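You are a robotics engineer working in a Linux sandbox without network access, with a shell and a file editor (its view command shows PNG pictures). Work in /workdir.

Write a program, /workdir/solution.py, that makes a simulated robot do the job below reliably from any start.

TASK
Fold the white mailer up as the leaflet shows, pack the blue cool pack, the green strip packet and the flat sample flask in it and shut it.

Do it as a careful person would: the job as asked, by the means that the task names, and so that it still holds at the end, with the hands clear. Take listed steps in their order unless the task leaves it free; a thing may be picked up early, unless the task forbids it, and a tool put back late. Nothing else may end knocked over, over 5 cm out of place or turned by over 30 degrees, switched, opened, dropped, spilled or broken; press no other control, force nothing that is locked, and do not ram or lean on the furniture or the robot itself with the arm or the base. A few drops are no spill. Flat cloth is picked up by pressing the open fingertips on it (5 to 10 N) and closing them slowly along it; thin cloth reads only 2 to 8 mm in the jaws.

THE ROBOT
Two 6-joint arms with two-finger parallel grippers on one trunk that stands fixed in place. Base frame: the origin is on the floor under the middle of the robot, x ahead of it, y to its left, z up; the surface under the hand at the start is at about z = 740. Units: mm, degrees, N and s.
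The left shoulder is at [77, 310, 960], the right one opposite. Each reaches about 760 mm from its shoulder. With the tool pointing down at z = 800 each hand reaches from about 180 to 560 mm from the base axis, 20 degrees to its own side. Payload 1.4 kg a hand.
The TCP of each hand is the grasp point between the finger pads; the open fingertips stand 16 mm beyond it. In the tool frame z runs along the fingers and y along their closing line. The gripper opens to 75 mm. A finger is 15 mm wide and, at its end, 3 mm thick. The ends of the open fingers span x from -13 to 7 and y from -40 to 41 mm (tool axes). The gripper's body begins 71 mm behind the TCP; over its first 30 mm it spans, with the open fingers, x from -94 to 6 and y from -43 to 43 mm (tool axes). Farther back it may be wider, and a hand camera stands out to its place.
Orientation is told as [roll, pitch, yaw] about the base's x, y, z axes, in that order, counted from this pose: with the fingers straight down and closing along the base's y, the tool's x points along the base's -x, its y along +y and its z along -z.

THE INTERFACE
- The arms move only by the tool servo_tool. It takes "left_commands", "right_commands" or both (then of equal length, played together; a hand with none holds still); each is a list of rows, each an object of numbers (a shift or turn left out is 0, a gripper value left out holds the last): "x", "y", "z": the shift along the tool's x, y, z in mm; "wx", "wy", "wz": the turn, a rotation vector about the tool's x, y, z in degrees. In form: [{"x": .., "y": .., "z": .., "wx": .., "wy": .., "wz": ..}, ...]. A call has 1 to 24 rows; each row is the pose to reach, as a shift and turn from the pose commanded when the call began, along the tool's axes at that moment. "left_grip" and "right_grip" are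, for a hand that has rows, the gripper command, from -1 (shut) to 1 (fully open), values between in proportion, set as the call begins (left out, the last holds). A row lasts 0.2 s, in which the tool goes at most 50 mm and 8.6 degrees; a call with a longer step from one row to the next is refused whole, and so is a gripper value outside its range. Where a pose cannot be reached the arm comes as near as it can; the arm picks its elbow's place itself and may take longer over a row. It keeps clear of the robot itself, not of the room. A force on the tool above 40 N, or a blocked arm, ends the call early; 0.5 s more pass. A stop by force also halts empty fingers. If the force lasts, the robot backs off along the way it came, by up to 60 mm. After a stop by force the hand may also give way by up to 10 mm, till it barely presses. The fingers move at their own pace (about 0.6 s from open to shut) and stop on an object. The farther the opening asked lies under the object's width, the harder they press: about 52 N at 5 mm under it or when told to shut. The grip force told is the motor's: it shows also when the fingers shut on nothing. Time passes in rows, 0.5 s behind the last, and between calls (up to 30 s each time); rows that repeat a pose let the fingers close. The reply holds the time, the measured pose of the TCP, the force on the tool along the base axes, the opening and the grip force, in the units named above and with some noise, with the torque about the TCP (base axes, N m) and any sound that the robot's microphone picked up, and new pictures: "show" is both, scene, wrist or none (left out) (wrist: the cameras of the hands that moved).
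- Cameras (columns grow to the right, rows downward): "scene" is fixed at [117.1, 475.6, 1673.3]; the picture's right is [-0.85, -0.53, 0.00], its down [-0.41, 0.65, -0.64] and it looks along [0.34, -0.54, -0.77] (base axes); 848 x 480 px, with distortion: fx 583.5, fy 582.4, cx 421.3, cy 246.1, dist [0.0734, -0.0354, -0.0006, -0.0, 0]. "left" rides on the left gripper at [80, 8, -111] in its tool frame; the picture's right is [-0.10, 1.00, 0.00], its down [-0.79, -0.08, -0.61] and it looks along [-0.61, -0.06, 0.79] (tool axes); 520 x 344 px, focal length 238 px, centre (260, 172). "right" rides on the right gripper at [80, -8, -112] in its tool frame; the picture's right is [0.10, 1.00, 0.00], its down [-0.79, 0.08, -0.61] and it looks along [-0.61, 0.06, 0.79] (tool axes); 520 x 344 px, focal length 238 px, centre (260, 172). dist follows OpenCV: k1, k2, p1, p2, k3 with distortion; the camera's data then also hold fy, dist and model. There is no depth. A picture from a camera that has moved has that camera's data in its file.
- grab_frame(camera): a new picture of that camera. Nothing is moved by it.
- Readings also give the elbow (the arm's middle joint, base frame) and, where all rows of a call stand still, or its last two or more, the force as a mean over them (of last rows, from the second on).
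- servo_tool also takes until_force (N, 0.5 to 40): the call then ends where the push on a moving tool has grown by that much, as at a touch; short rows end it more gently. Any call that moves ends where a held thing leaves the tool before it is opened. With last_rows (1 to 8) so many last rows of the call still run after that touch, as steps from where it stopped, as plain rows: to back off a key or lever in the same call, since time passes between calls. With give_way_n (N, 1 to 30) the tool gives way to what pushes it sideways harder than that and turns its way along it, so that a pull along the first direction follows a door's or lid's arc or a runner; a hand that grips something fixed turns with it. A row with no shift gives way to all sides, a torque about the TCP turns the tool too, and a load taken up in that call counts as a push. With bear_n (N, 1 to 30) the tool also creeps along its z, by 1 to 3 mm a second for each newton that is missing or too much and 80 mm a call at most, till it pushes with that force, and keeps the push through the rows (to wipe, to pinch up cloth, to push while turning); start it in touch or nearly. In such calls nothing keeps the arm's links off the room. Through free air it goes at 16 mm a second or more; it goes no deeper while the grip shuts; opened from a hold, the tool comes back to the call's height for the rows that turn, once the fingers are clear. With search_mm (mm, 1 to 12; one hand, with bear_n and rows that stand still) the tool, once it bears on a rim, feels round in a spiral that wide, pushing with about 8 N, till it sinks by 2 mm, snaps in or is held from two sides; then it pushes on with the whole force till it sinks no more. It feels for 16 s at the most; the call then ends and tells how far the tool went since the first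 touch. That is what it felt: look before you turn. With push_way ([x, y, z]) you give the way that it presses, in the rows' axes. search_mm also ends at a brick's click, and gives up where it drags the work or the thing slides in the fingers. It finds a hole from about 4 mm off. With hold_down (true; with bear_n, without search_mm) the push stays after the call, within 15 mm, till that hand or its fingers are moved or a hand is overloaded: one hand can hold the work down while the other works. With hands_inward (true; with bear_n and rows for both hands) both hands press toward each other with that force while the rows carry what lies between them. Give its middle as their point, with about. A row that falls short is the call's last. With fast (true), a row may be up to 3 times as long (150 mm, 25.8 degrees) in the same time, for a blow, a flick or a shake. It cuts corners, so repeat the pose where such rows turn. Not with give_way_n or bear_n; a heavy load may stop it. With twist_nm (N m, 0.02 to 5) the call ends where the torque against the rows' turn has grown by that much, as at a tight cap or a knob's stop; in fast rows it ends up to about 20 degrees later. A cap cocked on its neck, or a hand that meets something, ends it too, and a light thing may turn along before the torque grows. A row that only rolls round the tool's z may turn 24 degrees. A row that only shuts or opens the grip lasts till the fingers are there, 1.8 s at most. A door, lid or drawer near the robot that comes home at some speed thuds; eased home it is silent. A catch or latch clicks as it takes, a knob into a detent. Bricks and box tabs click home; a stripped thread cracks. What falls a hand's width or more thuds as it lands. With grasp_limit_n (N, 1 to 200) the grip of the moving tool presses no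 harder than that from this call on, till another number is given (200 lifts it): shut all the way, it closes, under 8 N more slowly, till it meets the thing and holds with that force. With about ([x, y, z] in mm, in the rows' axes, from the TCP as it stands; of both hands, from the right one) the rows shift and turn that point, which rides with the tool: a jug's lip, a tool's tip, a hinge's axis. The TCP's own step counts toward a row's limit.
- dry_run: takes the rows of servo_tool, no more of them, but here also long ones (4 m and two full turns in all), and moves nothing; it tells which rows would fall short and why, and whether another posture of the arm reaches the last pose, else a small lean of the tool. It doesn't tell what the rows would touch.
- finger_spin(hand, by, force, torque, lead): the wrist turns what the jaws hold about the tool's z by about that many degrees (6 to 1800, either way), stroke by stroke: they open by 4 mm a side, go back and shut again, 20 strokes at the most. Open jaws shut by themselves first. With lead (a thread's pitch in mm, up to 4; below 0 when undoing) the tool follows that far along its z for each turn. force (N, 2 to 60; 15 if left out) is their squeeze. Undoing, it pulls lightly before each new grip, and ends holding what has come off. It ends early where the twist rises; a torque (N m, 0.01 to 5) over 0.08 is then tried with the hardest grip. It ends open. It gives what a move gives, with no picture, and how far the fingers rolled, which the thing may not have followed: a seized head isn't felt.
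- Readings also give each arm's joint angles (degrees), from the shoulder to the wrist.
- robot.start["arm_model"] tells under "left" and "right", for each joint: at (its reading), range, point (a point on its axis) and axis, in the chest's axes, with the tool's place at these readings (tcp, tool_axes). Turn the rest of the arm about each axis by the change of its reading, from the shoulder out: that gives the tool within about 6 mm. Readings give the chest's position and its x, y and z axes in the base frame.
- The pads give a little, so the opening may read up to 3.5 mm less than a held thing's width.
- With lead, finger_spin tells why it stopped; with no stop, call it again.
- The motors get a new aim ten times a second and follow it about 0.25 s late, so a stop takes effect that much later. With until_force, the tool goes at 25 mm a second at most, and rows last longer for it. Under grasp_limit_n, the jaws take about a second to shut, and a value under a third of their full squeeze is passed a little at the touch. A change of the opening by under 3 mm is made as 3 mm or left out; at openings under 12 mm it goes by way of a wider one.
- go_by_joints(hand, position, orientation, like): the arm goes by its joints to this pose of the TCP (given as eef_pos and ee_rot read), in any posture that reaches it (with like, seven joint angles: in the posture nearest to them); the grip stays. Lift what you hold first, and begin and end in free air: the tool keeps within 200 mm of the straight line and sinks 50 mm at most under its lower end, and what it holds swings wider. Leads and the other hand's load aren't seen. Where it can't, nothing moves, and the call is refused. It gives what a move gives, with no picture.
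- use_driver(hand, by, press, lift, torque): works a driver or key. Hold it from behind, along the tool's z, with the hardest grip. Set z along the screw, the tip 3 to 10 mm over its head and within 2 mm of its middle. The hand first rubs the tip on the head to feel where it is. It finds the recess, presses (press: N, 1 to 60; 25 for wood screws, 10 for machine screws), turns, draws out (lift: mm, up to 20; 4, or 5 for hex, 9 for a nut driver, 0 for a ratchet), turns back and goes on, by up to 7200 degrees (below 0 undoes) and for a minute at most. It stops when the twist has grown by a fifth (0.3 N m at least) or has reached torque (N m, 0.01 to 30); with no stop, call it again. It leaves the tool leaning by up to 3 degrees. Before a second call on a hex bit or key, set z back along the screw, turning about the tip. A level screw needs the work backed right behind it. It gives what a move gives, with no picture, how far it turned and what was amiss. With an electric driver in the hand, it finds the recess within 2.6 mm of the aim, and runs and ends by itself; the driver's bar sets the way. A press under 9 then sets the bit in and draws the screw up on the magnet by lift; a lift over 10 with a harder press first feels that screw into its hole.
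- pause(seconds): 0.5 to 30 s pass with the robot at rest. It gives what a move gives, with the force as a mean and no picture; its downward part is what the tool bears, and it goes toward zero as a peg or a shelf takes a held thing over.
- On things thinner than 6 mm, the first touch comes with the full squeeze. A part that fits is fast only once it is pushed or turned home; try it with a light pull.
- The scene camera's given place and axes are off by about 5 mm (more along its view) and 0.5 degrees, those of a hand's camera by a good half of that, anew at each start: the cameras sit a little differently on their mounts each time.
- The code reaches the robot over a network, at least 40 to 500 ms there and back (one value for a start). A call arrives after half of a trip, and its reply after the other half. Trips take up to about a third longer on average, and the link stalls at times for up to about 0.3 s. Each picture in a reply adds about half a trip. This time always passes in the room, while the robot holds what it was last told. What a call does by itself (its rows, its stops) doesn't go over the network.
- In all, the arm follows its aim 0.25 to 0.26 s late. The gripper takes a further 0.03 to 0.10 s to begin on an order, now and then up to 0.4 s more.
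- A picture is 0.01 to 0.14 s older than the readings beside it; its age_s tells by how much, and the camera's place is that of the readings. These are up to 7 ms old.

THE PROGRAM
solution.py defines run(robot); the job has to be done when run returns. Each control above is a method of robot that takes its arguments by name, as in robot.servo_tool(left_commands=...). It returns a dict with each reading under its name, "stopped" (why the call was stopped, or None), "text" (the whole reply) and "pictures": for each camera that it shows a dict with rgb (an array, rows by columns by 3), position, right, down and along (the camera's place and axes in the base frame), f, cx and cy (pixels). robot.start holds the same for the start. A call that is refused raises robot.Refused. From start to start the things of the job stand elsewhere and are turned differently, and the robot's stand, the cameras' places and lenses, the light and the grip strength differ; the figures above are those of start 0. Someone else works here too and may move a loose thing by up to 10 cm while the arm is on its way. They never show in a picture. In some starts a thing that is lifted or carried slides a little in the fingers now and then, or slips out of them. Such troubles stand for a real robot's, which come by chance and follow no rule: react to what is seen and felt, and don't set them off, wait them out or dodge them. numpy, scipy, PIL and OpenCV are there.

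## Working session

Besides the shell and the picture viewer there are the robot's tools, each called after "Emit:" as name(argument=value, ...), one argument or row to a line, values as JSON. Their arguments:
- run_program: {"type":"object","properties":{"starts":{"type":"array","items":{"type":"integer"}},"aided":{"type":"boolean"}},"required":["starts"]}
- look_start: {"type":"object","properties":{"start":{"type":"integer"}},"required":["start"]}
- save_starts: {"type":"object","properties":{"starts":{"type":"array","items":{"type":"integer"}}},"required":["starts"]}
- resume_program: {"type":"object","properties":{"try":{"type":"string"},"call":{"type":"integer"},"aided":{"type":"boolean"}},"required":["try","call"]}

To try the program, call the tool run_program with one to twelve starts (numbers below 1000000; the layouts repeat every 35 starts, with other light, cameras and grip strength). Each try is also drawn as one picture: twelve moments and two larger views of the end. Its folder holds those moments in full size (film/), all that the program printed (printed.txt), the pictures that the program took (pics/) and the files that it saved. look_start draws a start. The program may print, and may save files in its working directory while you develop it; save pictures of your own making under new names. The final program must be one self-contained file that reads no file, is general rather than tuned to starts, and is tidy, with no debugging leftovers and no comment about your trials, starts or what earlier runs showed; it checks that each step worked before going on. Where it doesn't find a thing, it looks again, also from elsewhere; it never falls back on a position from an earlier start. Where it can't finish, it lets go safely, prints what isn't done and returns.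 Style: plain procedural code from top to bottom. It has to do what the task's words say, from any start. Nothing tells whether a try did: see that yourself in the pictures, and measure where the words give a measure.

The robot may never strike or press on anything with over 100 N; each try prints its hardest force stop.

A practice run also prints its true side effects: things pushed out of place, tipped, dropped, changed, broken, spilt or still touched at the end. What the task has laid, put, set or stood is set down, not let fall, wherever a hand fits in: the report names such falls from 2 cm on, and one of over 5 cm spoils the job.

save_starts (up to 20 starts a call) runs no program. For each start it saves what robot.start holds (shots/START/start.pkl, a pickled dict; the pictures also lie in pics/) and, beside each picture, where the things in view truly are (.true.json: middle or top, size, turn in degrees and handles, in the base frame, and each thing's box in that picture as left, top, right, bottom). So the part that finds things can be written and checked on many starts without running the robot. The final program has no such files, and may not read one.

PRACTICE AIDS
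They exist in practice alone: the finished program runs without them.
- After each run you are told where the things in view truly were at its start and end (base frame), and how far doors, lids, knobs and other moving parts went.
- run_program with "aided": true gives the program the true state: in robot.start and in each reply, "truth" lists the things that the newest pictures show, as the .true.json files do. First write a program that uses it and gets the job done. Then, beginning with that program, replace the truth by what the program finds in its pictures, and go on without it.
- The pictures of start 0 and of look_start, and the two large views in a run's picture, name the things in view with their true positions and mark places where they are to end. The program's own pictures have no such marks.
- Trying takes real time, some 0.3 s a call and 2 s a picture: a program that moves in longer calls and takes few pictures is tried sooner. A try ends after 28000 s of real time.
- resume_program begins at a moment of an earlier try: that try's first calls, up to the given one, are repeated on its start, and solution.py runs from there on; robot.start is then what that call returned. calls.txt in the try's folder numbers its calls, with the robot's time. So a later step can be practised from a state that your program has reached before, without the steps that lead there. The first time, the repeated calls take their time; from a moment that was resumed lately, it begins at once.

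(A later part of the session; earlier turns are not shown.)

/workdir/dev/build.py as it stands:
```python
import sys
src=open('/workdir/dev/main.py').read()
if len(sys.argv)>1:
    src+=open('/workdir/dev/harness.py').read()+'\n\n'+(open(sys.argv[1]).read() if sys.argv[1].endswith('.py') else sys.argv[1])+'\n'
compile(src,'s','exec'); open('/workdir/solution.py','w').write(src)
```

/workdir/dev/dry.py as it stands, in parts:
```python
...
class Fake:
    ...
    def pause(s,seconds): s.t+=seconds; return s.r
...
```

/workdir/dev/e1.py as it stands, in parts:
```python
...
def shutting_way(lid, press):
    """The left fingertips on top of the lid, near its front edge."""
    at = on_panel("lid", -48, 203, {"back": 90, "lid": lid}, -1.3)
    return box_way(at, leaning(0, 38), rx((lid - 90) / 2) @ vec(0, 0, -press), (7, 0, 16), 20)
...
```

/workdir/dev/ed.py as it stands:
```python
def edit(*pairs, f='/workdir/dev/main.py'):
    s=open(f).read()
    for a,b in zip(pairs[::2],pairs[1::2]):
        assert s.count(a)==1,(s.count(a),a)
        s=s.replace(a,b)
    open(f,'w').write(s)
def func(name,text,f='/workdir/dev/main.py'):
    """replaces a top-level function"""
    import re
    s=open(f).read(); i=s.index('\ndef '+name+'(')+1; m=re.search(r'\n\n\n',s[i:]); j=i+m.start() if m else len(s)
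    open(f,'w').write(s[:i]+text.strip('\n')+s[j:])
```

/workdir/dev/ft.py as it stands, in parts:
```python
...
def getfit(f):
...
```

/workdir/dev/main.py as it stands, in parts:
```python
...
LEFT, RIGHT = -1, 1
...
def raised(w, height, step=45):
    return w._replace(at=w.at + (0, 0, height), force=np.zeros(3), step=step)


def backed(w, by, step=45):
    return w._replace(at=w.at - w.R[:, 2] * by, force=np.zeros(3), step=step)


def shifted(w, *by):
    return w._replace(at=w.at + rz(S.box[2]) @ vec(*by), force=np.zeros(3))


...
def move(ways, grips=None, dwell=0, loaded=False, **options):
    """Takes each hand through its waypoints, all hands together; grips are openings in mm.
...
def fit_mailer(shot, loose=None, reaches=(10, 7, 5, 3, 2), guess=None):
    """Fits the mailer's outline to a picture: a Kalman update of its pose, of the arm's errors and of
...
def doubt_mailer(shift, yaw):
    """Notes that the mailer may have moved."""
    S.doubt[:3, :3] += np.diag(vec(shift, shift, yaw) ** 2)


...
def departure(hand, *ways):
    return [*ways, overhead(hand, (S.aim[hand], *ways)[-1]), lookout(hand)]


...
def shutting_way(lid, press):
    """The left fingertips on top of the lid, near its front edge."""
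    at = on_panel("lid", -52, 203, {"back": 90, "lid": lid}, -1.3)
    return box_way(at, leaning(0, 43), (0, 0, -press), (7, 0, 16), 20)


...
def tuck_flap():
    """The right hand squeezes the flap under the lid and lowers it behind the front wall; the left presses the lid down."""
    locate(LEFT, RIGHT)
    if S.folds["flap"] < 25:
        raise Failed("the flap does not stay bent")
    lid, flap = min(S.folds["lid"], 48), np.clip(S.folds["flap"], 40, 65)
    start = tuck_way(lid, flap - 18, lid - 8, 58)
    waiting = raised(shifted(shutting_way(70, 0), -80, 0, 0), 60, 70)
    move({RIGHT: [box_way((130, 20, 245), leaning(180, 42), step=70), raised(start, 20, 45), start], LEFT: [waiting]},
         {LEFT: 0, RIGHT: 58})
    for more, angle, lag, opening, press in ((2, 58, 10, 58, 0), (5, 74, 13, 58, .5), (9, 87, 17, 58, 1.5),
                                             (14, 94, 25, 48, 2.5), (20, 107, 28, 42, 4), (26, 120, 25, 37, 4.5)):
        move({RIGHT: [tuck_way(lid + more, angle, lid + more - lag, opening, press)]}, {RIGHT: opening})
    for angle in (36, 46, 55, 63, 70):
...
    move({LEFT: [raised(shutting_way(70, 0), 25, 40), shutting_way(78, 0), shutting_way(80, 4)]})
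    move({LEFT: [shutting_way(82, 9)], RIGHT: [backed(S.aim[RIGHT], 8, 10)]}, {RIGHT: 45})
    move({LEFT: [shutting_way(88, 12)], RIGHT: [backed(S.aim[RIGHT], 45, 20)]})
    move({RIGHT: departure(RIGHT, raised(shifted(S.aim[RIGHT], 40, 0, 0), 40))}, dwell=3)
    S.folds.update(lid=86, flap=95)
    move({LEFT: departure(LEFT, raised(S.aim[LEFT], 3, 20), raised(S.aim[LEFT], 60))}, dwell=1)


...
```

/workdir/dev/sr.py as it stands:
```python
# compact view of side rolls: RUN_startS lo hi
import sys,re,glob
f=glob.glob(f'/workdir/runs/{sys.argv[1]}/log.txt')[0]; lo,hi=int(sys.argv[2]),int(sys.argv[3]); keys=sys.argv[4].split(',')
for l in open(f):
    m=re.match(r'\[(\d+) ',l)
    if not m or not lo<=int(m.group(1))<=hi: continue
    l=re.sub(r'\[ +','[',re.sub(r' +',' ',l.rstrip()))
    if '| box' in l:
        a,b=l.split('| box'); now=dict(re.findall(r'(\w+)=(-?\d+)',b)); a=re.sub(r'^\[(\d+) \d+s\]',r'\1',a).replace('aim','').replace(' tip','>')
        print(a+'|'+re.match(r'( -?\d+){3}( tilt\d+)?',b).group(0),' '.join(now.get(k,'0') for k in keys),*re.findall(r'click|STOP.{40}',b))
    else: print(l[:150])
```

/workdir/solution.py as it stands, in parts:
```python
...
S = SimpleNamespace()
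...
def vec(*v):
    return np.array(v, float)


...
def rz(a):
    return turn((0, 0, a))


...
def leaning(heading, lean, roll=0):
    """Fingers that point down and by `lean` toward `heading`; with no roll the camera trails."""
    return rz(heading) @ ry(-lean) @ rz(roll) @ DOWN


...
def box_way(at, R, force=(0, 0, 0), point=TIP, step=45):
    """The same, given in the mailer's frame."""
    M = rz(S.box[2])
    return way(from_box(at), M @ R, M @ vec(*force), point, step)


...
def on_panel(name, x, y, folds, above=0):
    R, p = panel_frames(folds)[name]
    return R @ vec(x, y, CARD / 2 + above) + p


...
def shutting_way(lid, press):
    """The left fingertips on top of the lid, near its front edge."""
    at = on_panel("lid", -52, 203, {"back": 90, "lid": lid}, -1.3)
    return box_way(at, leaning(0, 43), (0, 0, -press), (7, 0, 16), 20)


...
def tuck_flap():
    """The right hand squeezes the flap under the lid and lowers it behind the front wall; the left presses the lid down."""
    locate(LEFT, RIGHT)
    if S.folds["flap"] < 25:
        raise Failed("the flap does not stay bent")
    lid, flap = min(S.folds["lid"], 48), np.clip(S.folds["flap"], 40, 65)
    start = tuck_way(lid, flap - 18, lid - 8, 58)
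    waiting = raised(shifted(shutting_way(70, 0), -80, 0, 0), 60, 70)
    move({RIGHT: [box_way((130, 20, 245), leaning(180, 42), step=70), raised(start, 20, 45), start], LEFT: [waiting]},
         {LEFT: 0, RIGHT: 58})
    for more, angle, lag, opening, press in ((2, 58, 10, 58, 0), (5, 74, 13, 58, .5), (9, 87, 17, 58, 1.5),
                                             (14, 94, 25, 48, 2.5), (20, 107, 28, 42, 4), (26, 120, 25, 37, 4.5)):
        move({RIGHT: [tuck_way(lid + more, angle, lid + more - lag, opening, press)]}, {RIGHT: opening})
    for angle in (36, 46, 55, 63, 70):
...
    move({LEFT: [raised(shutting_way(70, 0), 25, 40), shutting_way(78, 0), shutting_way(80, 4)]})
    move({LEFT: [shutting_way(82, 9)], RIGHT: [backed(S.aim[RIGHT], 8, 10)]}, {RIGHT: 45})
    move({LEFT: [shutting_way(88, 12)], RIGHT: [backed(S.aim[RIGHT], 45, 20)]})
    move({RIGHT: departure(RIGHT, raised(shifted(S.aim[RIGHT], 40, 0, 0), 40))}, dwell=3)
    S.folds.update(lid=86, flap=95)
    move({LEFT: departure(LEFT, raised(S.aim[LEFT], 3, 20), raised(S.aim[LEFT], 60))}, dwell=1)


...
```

```bash
cd /workdir/dev; python sr.py 062_start40 387 420 F,B,Lid,Tk | cut -c1-170
```

```text
[387 510s] FIT L 0.91 162 dbox [1 0 1] err [-7 -10 -2] dtcp [0 0 0] lid=1/-1.4 flap=51/51.3
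[387 510s] FIT R 0.91 161 dbox [0 0 0] err [-7 -11 -2] dtcp [0 0 0] lid=1/-1.4 flap=51/51.3
388 L [-122 -26 159]>[-127 -27 158] f[1 0 0] w0 R [18 62 200]>[14 58 200] f[1 1 0] w58 | 408 10 -87 90 89 0 56
389 R [18 45 188]>[14 44 188] f[1 0 0] w58 | 408 10 -87 90 90 3 66
390 R [18 34 175]>[15 32 175] f[1 0 0] w58 | 408 10 -87 90 90 5 80
391 R [18 25 163]>[14 21 162] f[1 0 -1] w58 | 408 10 -87 90 91 10 90
392 R [18 12 152]>[14 9 154] f[1 0 -3] w48 | 408 10 -87 90 91 13 94
393 R [18 4 138]>[14 2 142] f[0 0 -5] w42 g3 | 407 10 -87 90 91 20 105
394 R [18 0 127]>[15 -5 127] f[0 1 -5] w37 | 407 10 -87 90 91 30 121
395 R [18 -9 117]>[16 -14 117] f[0 1 -6] w37 g4 | 407 10 -87 90 91 40 122
396 R [18 -17 106]>[17 -28 98] f[1 1 -4] w37 g4 | 407 10 -87 90 91 59 118
397 R [18 -23 94]>[17 -34 82] f[1 0 -3] w37 g4 | 407 10 -87 90 91 71 116
398 R [18 -26 83]>[16 -34 78] f[0 1 -5] w37 | 411 10 -87 89 90 76 110 STOP stopped in row 1 (right hand): the held
399 L [-122 -26 159]>[-126 -26 158] f[1 0 0] w0 R [18 -26 83]>[18 -35 76] f[0 1 -5] w37 | 411 10 -87 89 90 76 110
400 R [18 -28 73]>[15 -29 78] f[-1 2 -8] w36 | 419 13 -87 90 90 76 111
401 L [-42 -30 85]>[-44 -31 87] f[1 0 -5] w0 | 419 13 -87 90 90 80 112
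402 L [-42 -31 82]>[-45 -32 74] f[-1 -1 -7] w0 R [22 -32 78]>[15 -30 84] f[1 0 0] w45 | 419 13 -87 85 90 86 97
403 L [-42 -32 73]>[-49 -37 62] f[0 0 -9] w0 R [46 -58 106]>[49 -62 102] f[-1 1 0] w45 | 416 13 -87 89 90 91 88
404 R [139 -30 228]>[141 -31 221] f[0 0 2] w45 | 416 13 -87 89 91 91 88
405 L [-143 -27 234]>[-148 -28 234] f[1 0 0] w0 | 416 13 -87 89 91 91 88
406 L [-143 -27 234]>[-149 -28 235] f[1 0 -1] w75 R [139 -30 228]>[141 -30 221] f[0 0 2] w75 | 416 13 -87 89 91 91 88
[408 536s] FIT L 0.90 198 dbox [6 2 0] err [-9 -12 -2] dtcp [0 0 0] lid=87/91.3 flap=95/88.3
[408 536s] FIT R 0.90 196 dbox [-1 0 0] err [-10 -12 -3] dtcp [0 0 0] lid=87/91.3 flap=95/88.3
[409 536s] STEP 22 tuck the flap in ok real 174s box 416 13 -87 F=89 B=91 Lid=91 Tk=88 lfe=90 lbe=90 lO=90 lT=85 lI=95 lW=92 rfe=90 rbe=90 rO=90 rT=85
```

```bash
cd /workdir/dev
cat > e3.py <<'EOF'
from ed import *
edit('tuck_way(angle, 120, angle - 27, 37, 5.5)','tuck_way(angle, 120, angle - 27, 37, 5.5 if angle < 40 else 4.7)',
 'at = on_panel("lid", -48, 203,','at = on_panel("lid", -52, 203,','box_way(at, leaning(0, 38), (0, 0, -press), (7, 0, 16), 20)','box_way(at, leaning(0, 43), (0, 0, -press), (7, 0, 16), 20)')
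EOF
python e3.py; cat > r2.py <<'EOF'
exec(open('/workdir/dev/r.py').read())
_tw = tuck_way
def tuck_way(*a):
    w = _tw(*a)
    return w._replace(at=w.at + rz(S.box[2]) @ vec(0, 10, 4))
EOF
cat r.py > r3.py; tail -4 r2.py >> r3.py; python build.py r3.py; tail -12 ../solution.py
```

```text
                return


RESUME=('059_start40',369); FIRST=22; LAST=22
def attempt(what, step, *arguments):
    try: step(*arguments); return True
    except Failed as e: log('FAILED', e); return False
_tw = tuck_way
def tuck_way(*a):
    w = _tw(*a)
    return w._replace(at=w.at + rz(S.box[2]) @ vec(0, 10, 4))
```

Emit:
resume_program(
  try="059_start40",
  call=369,
  aided=true,
)

```text
start 40: the program ran to its end; ended at 536 s after 39 calls; force stops 0; side effects: none; picture: runs/063_start40/film.png
truly, at the start (base frame, mm): white mailer middle [320.0, -156.0, 741.0], turned -80.0 degrees; blue cool pack middle [537.0, 252.0, 748.0], turned 121.0 degrees; white mailer inside top [324.0, -155.0, 743.0], turned -80.0 degrees; green strip packet middle [326.0, 151.0, 748.0], turned -141.0 degrees; flat sample flask middle [329.0, -542.0, 750.0], turned -136.0 degrees; white mailer left inner wall middle [286.0, 40.0, 741.0], turned to 0.0 degrees (shut 90.0, open 0.0); white mailer left wall top middle [292.0, 7.0, 741.0], turned to 0.0 degrees (shut 90.0, open 0.0); white mailer right outer wall middle [342.0, -284.0, 741.0], turned to -0.0 degrees (shut 90.0, open 0.0); white mailer left outer wall middle [298.0, -28.0, 741.0], turned to -0.0 degrees (shut 90.0, open 0.0); white mailer right front ear middle [257.0, -287.0, 741.0], turned to -0.0 degrees (shut 90.0, open 0.0); white mailer right wall top middle [348.0, -318.0, 741.0], turned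 to 0.0 degrees (shut 90.0, open 0.0); white mailer left front ear middle [217.0, -53.0, 741.0], turned to -0.0 degrees (shut 90.0, open 0.0); white mailer front wall middle [236.0, -170.0, 741.0], turned to 0.0 degrees (shut 90.0, open 0.0); white mailer right inner wall middle [354.0, -352.0, 741.0], turned to 0.0 degrees (shut 90.0, open 0.0); white mailer right back ear middle [423.0, -259.0, 741.0], turned to 0.0 degrees (shut 90.0, open 0.0); white mailer left back ear middle [383.0, -25.0, 741.0], turned to 0.0 degrees (shut 90.0, open 0.0)
truly, at the end (base frame, mm): white mailer middle [395.0, -5.0, 741.0], turned -93.0 degrees; blue cool pack middle [399.0, -6.0, 751.0], turned 87.0 degrees; white mailer right wall top middle [390.0, -100.0, 805.0], turned to 85.2 degrees (shut 90.0, open 0.0); white mailer right lid wing middle [388.0, -90.0, 790.0], turned to 93.7 degrees (shut 90.0, open 0.0); white mailer left wall top middle [399.0, 90.0, 805.0], turned to 84.6 degrees (shut 90.0, open 0.0); white mailer right outer wall middle [390.0, -104.0, 773.0], turned to 89.6 degrees (shut 90.0, open 0.0); white mailer lid middle [396.0, -5.0, 813.0], turned to 79.5 degrees (shut 90.0, open 0.0); white mailer left lid wing middle [396.0, 81.0, 790.0], turned to 92.1 degrees (shut 90.0, open 0.0); white mailer left outer wall middle [399.0, 93.0, 773.0], turned to 89.6 degrees (shut 90.0, open 0.0); white mailer tuck flap middle [344.0, -3.0, 793.0], turned to 98.5 degrees (shut 90.0, open 0.0); white mailer back wall middle [448.0, -8.0, 773.0], turned to 91.1 degrees (shut 90.0, open 0.0); white mailer front wall middle [340.0, -3.0, 773.0], turned to 89.3 degrees (shut 90.0, open 0.0); leaflet middle [720.0, -106.0, 873.0], turned -94.0 degrees
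truly, parts that move: white mailer left inner wall turns from 90 (shut) to 0 (open) degrees: 0 at the start, 0 to 94.7 on the way, 94.7 at the end; white mailer left wall top turns from 90 (shut) to 0 (open) degrees: 0 at the start, 0 to 84.6 on the way, 84.6 at the end; white mailer right outer wall turns from 90 (shut) to 0 (open) degrees: -0 at the start, -0 to 89.6 on the way, 89.6 at the end; white mailer left outer wall turns from 90 (shut) to 0 (open) degrees: -0 at the start, -0 to 90.4 on the way, 89.6 at the end; white mailer right front ear turns from 90 (shut) to 0 (open) degrees: -0 at the start, -0 to 89.5 on the way, 89.5 at the end; white mailer right wall top turns from 90 (shut) to 0 (open) degrees: 0 at the start, 0 to 85.2 on the way, 85.2 at the end; white mailer left front ear turns from 90 (shut) to 0 (open) degrees: -0 at the start, -0 to 90 on the way, 89.5 at the end; white mailer front wall turns from 90 (shut) to 0 (open) degrees: 0 at the start, 0 to 89.8 on the way, 89.3 at the end
```

```bash
cd /workdir/dev; python sr.py 063_start40 388 420 F,B,Lid,Tk | cut -c1-170
```

```text
388 L [-127 -26 160]>[-132 -28 157] f[1 0 0] w0 R [18 72 204]>[14 70 208] f[0 0 0] w58 | 409 10 -87 90 89 0 51
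389 R [18 54 192]>[15 52 190] f[1 0 1] w58 | 409 10 -87 90 90 2 63
390 R [18 43 179]>[15 40 178] f[1 0 0] w58 | 409 10 -87 90 90 4 77
391 R [18 35 167]>[15 30 167] f[1 1 -1] w58 | 409 10 -87 90 90 7 89
392 R [18 22 156]>[14 17 157] f[1 1 -3] w48 | 409 10 -87 90 91 10 95
393 R [18 13 142]>[15 9 143] f[0 1 -4] w42 | 409 10 -87 90 91 16 110
394 R [18 10 131]>[16 2 130] f[0 1 -5] w36 | 408 10 -87 90 91 25 126
395 R [18 1 121]>[16 -6 117] f[1 1 -5] w36 g3 | 408 10 -87 90 91 36 131
396 R [18 -7 110]>[17 -15 106] f[0 1 -5] w36 g3 | 408 10 -87 90 91 47 130
397 R [18 -13 98]>[17 -21 93] f[0 1 -5] w36 g3 | 409 10 -87 90 91 58 131
398 R [18 -16 87]>[18 -26 77] f[1 1 -3] w36 g3 | 410 9 -87 90 91 72 129
399 R [18 -18 77]>[18 -27 70] f[0 2 -5] w36 | 412 9 -87 90 91 78 129
400 L [-47 -30 85]>[-52 -35 83] f[1 1 -5] w0 | 412 9 -87 90 91 80 131
401 L [-47 -31 82]>[-52 -37 74] f[0 0 -7] w0 R [22 -22 82]>[19 -27 77] f[1 0 2] w45 | 410 8 -88 88 91 85 134
402 L [-47 -32 73]>[-47 -47 62] f[-2 1 -9] w0 R [46 -48 110]>[42 -52 109] f[1 1 0] w45 | 395 -5 -93 89 91 92 135
403 R [138 -29 228]>[136 -28 224] f[1 0 2] w45 | 395 -5 -93 89 91 92 135
404 L [-144 -28 234]>[-145 -27 232] f[0 0 1] w0 | 395 -5 -93 89 91 80 135
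405 L [-144 -28 234]>[-145 -26 233] f[0 0 0] w75 R [138 -29 228]>[136 -28 225] f[1 0 1] w75 | 395 -5 -93 89 91 80 135
[407 534s] FIT L 0.92 182 dbox [-15 -14 -5] err [-9 -11 -1] dtcp [0 0 0] lid=96/79.5 flap=106/98.5
[407 534s] FIT R 0.92 143 dbox [0 0 0] err [-9 -11 -1] dtcp [0 0 0] lid=96/79.5 flap=106/98.5
[408 534s] STEP 22 tuck the flap in ok real 162s box 395 -5 -93 F=89 B=91 Lid=80 Tk=98 lfe=90 lbe=90 lO=90 lT=85 lI=95 lW=92 rfe=90 rbe=90 rO=90 rT=85
```

```bash
cd /workdir/dev
cat > e3.py <<'EOF'
from ed import *
edit('''    for angle in (36, 46, 55, 63, 70):
        move({RIGHT: [tuck_way(angle, 120, angle - 27, 37, 5.5 if angle < 40 else 4.7)]})
    move({LEFT: [raised(shutting_way(70, 0), 25, 40), shutting_way(78, 0), shutting_way(80, 4)]})
    move({LEFT: [shutting_way(82, 9)], RIGHT: [backed(S.aim[RIGHT], 8, 10)]}, {RIGHT: 45})
    move({LEFT: [shutting_way(88, 12)], RIGHT: [backed(S.aim[RIGHT], 45, 20)]})
    move({RIGHT: departure(RIGHT, raised(shifted(S.aim[RIGHT], 40, 0, 0), 40))}, dwell=3)
''','''    move({RIGHT: [tuck_way(angle, 120, angle - 27, 38, 5.5 if angle < 40 else 4.7) for angle in (34, 42, 49, 56, 63, 70)]})
    move({LEFT: [raised(shutting_way(70, 0), 15, 70), shutting_way(78, 0), shutting_way(79, 5)]})
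    move({RIGHT: [backed(S.aim[RIGHT], 5, 10), backed(S.aim[RIGHT], 45, 20)], LEFT: [shutting_way(80, 6)]}, {RIGHT: 46})
    move({RIGHT: departure(RIGHT, raised(shifted(S.aim[RIGHT], 40, 0, 0), 40)), LEFT: [shutting_way(90, 12)]})
    S.robot.pause(seconds=25)
''','(26, 120, 25, 37, 4.5)','(26, 120, 25, 38, 4.5)')
EOF
python e3.py; python build.py r3.py
```

```text
(no output)
```

Emit:
resume_program(
  try="059_start40",
  call=369,
  aided=true,
)

```text
start 40: the program ran to its end; ended at 557 s after 35 calls; force stops 0; side effects: none; picture: runs/064_start40/film.png
truly, at the start (base frame, mm): white mailer middle [320.0, -156.0, 741.0], turned -80.0 degrees; blue cool pack middle [537.0, 252.0, 748.0], turned 121.0 degrees; white mailer inside top [324.0, -155.0, 743.0], turned -80.0 degrees; green strip packet middle [326.0, 151.0, 748.0], turned -141.0 degrees; flat sample flask middle [329.0, -542.0, 750.0], turned -136.0 degrees; white mailer left inner wall middle [286.0, 40.0, 741.0], turned to 0.0 degrees (shut 90.0, open 0.0); white mailer left wall top middle [292.0, 7.0, 741.0], turned to 0.0 degrees (shut 90.0, open 0.0); white mailer right outer wall middle [342.0, -284.0, 741.0], turned to -0.0 degrees (shut 90.0, open 0.0); white mailer left outer wall middle [298.0, -28.0, 741.0], turned to -0.0 degrees (shut 90.0, open 0.0); white mailer right front ear middle [257.0, -287.0, 741.0], turned to -0.0 degrees (shut 90.0, open 0.0); white mailer right wall top middle [348.0, -318.0, 741.0], turned to 0.0 degrees (shut 90.0, open 0.0); white mailer left front ear middle [217.0, -53.0, 741.0], turned to -0.0 degrees (shut 90.0, open 0.0); white mailer front wall middle [236.0, -170.0, 741.0], turned to 0.0 degrees (shut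 90.0, open 0.0); white mailer right inner wall middle [354.0, -352.0, 741.0], turned to 0.0 degrees (shut 90.0, open 0.0); white mailer right back ear middle [423.0, -259.0, 741.0], turned to 0.0 degrees (shut 90.0, open 0.0); white mailer left back ear middle [383.0, -25.0, 741.0], turned to 0.0 degrees (shut 90.0, open 0.0)
truly, at the end (base frame, mm): white mailer right wall top middle [399.0, -87.0, 805.0], turned to 85.2 degrees (shut 90.0, open 0.0); white mailer left wall top middle [399.0, 103.0, 805.0], turned to 84.6 degrees (shut 90.0, open 0.0); white mailer right lid wing middle [400.0, -78.0, 779.0], turned to 93.7 degrees (shut 90.0, open 0.0); white mailer right outer wall middle [399.0, -91.0, 773.0], turned to 89.6 degrees (shut 90.0, open 0.0); white mailer right inner wall middle [399.0, -84.0, 774.0], turned to 94.1 degrees (shut 90.0, open 0.0); white mailer left lid wing middle [400.0, 94.0, 779.0], turned to 92.1 degrees (shut 90.0, open 0.0); white mailer left outer wall middle [399.0, 106.0, 773.0], turned to 89.6 degrees (shut 90.0, open 0.0); white mailer left inner wall middle [399.0, 99.0, 774.0], turned to 94.7 degrees (shut 90.0, open 0.0); white mailer lid middle [399.0, 8.0, 802.0], turned to 91.4 degrees (shut 90.0, open 0.0); white mailer front wall middle [344.0, 8.0, 773.0], turned to 89.2 degrees (shut 90.0, open 0.0); white mailer tuck flap middle [347.0, 8.0, 772.0], turned to 88.2 degrees (shut 90.0, open 0.0); white mailer back wall middle [452.0, 8.0, 773.0], turned to 91.1 degrees (shut 90.0, open 0.0); leaflet middle [720.0, -106.0, 873.0], turned -94.0 degrees
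truly, parts that move: white mailer left inner wall turns from 90 (shut) to 0 (open) degrees: 0 at the start, 0 to 94.7 on the way, 94.7 at the end; white mailer left wall top turns from 90 (shut) to 0 (open) degrees: 0 at the start, 0 to 84.6 on the way, 84.6 at the end; white mailer right outer wall turns from 90 (shut) to 0 (open) degrees: -0 at the start, -0 to 89.6 on the way, 89.6 at the end; white mailer left outer wall turns from 90 (shut) to 0 (open) degrees: -0 at the start, -0 to 90.1 on the way, 89.6 at the end; white mailer right front ear turns from 90 (shut) to 0 (open) degrees: -0 at the start, -0 to 89.5 on the way, 89.5 at the end; white mailer right wall top turns from 90 (shut) to 0 (open) degrees: 0 at the start, 0 to 85.2 on the way, 85.2 at the end; white mailer left front ear turns from 90 (shut) to 0 (open) degrees: -0 at the start, -0 to 89.7 on the way, 89.5 at the end; white mailer front wall turns from 90 (shut) to 0 (open) degrees: 0 at the start, 0 to 89.5 on the way, 89.2 at the end
```

```bash
cd /workdir/dev; python sr.py 064_start40 392 420 F,B,Lid,Tk | cut -c1-170
```

```text
392 R [18 22 156]>[14 19 158] f[1 0 -3] w48 | 408 10 -87 90 91 10 95
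393 R [18 14 142]>[15 12 143] f[1 0 -4] w42 | 407 10 -87 90 91 13 115
394 R [18 11 131]>[15 5 130] f[0 1 -4] w37 g2 | 407 10 -87 90 91 22 128
395 R [18 -17 77]>[17 -25 70] f[0 1 -4] w37 g4 | 409 10 -87 90 91 76 131
396 L [-47 -30 87]>[-49 -35 83] f[0 0 -5] w0 | 409 9 -87 89 91 79 133
397 L [-47 -30 85]>[-50 -39 72] f[-1 0 -3] w0 R [42 -43 105]>[38 -48 102] f[1 0 1] w46 | 401 4 -91 89 91 86 93
398 L [-47 -32 70]>[-55 -45 62] f[1 1 -12] w0 R [139 -30 228]>[137 -31 231] f[0 0 -1] w46 | 398 8 -90 89 91 91 88
400 L [-144 -27 234]>[-145 -27 232] f[0 0 1] w0 | 399 8 -90 89 91 91 88
401 L [-144 -27 234]>[-146 -26 233] f[0 0 0] w75 R [139 -30 228]>[137 -31 231] f[0 0 -1] w75 | 399 8 -90 89 91 91 88
[403 556s] FIT L 0.92 190 dbox [-10 -3 -3] err [-8 -12 -2] dtcp [0 0 0] lid=87/91.4 flap=95/88.2
[403 556s] FIT R 0.92 163 dbox [1 1 0] err [-8 -11 -2] dtcp [0 0 0] lid=87/91.4 flap=95/88.2
[404 556s] STEP 22 tuck the flap in ok real 245s box 399 8 -90 F=89 B=91 Lid=91 Tk=88 lfe=90 lbe=90 lO=90 lT=85 lI=95 lW=92 rfe=90 rbe=90 rO=90 rT=85 
```

```bash
cd /workdir/dev; cat t5.py; ls ../runs/06[1-4]*/fits | tail -30
```

```text
# replays recognise on all saved locate shots of a run; args: run-glob shift yaw
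from ft import *
import time,itertools
rng=np.random.default_rng(0)
sh,sy=float(sys.argv[2]),float(sys.argv[3]); lo=int(sys.argv[4]) if len(sys.argv)>4 else 100
mm=M.match_mailer; last=[]
def spy(*a):
    r=mm(*a); last.append((len(a[2]),r[1])); return r
M.match_mailer=spy
for run in sorted(glob.glob(f'/workdir/runs/{sys.argv[1]}')):
    S.room=pickle.load(open(sorted(glob.glob(run+'/st/*.pkl'))[0],'rb'))[0]['room']
    fs=sorted(glob.glob(run+'/fits/*'))[14:]; gauge=None; out=[]
    for n,g in itertools.groupby(fs,lambda f:f.split('/')[-1][:3]):
        g=list(g); shots=[getfit(f)[1] for f in g[::-1]][::-1]; d=getfit(g[0])[0]
        if d['tbox'] is None: continue
        if gauge is None: gauge=d['box']-d['tbox']
        if int(n)<lo: continue
        true=d['tbox']+gauge; tf=d['tfolds']; S.folds=dict(S.folds)
        if S.folds['front']>80 and not S.folds['front ear',1]: S.folds.update({('front ear',s):-9 for s in (1,-1) if not S.folds['front ear',s]})
        if S.folds['flap']: S.folds.update(lid=[0,82][rng.integers(2)]); S.folds['flap']=45+S.folds['lid']*.6
        a=rng.uniform(0,360); S.box=true+(sh*cos(a),sh*sin(a),sy*rng.choice([-1,1]))
        last.clear(); t=time.time(); ok=recognise(shots); t=time.time()-t
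        e=S.box-true; lf=loose_folds(); out.append((np.linalg.norm(e[:2]),abs(e[2]),last[-1][1],t))
        if not ok or len(last)>1 or np.linalg.norm(e[:2])>9 or abs(e[2])>4 or any(abs(S.folds[k]-tf[k])>7 for k in lf) or 'flap' in lf:
            print(run[-7:],n,''.join('LR'[s.hand>0] for s in shots),ok,e,[(k,round(v,2)) for k,v in last],f'{t:.1f}s',*[f'{k}={S.folds[k]:.0f}/{tf[k]:.0f}' for k in lf])
    if out: print(run[-7:],len(out),np.median(out,0).round(2).tolist(),np.max(out,0).round(1).tolist())
../runs/061_start40/fits:
373_000.pkl
387_001.pkl
387_002.pkl
407_003.pkl
407_004.pkl

../runs/062_start40/fits:
373_000.pkl
387_001.pkl
387_002.pkl
408_003.pkl
408_004.pkl

../runs/063_start40/fits:
373_000.pkl
387_001.pkl
387_002.pkl
407_003.pkl
407_004.pkl

../runs/064_start40/fits:
373_000.pkl
387_001.pkl
387_002.pkl
403_003.pkl
403_004.pkl
```

```bash
cd /workdir/dev; cat ft.py | head -40; cat > t7.py <<'EOF'
from ft import *
for pat in ('061_start40/fits/407','062_start40/fits/408','063_start40/fits/407','064_start40/fits/403','059_start36/fits/409','059_start36/fits/41[4-9]','058_start54/fits/4[2-9]'):
    g=sorted(glob.glob('/workdir/runs/'+pat+'*'))[-2:]
    if len(g)<2: continue
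    out=[]
    for l0 in (70,78,84):
        shots=[getfit(f)[1] for f in g[::-1]][::-1]; d=getfit(g[1])[0]
        S.folds=dict(S.folds); S.folds.update(lid=l0,flap=178-l0); loose={'lid':10,'flap':3}; doubt_mailer(4,1.5)
        n=[fit_mailer(s,loose) for s in shots]
        out.append((round(S.folds['lid']),n))
    print(pat,d['tfolds']['lid'],out)
EOF
python t7.py
```

```text
# offline tests of locate on saved fits
import sys,glob,pickle,cv2,os; sys.path.insert(0,'/workdir/dev')
import numpy as np, main as M
from main import *
np.set_printoptions(precision=1,suppress=True,linewidth=200)
def getfit(f):
    d=pickle.load(open(f,'rb'))
    for k in ('tone','box','folds','offset','play','mount','doubt'): setattr(S,k,d[k])
    sh=list(d['shot']); rgb=sh[6].astype(np.float32); hand=sh[0]
    r,g,b=rgb.transpose(2,0,1)
    contrast=np.linalg.norm(np.cross(rgb,S.tone[hand]),axis=2).astype(np.float32)
    table=(contrast<.13*np.linalg.norm(rgb,axis=2))&(r>35)&(g/S.tone[hand][1]>.8*b/S.tone[hand][2])
    sh[6:9]=rgb,contrast,table
    return d,Shot(*sh[:9])
def draw(shot,box=None,folds=None,col=(255,0,0),im=None):
    im=np.ascontiguousarray(shot.rgb.astype(np.uint8)) if im is None else im
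    cam=camera_of(shot)
    for o in outlines(placed_panels(S.box if box is None else box,S.folds if folds is None else folds,cam[0])):
        cv2.polylines(im,[np.round(np.clip(project(shot,cam,o),-3000,3000)).astype(np.int32)],True,col,1)
    return im
def montage(ims,n=3,f='/workdir/dev/z.png'):
    while len(ims)%n: ims.append(np.zeros_like(ims[0]))
    cv2.imwrite(f,np.vstack([np.hstack(ims[i:i+n]) for i in range(0,len(ims),n)])[...,::-1])
061_start40/fits/407 68.4 [(73, [132, 109]), (73, [152, 113]), (73, [141, 118])]
062_start40/fits/408 91.3 [(87, [191, 199]), (87, [187, 196]), (87, [214, 211])]
063_start40/fits/407 79.5 [(84, [175, 150]), (84, [169, 154]), (84, [188, 149])]
064_start40/fits/403 91.4 [(86, [196, 155]), (87, [194, 157]), (86, [222, 156])]
059_start36/fits/409 91.3 [(85, [222, 224]), (85, [218, 216]), (85, [241, 225])]
059_start36/fits/41[4-9] 91.3 [(85, [199, 233]), (85, [200, 228]), (85, [230, 228])]
058_start54/fits/4[2-9] 91.4 [(85, [168, 142]), (85, [169, 146]), (85, [166, 126])]
```

```bash
cd /workdir; wc dev/main.py
```

```text
 1544  9579 70495 dev/main.py
```

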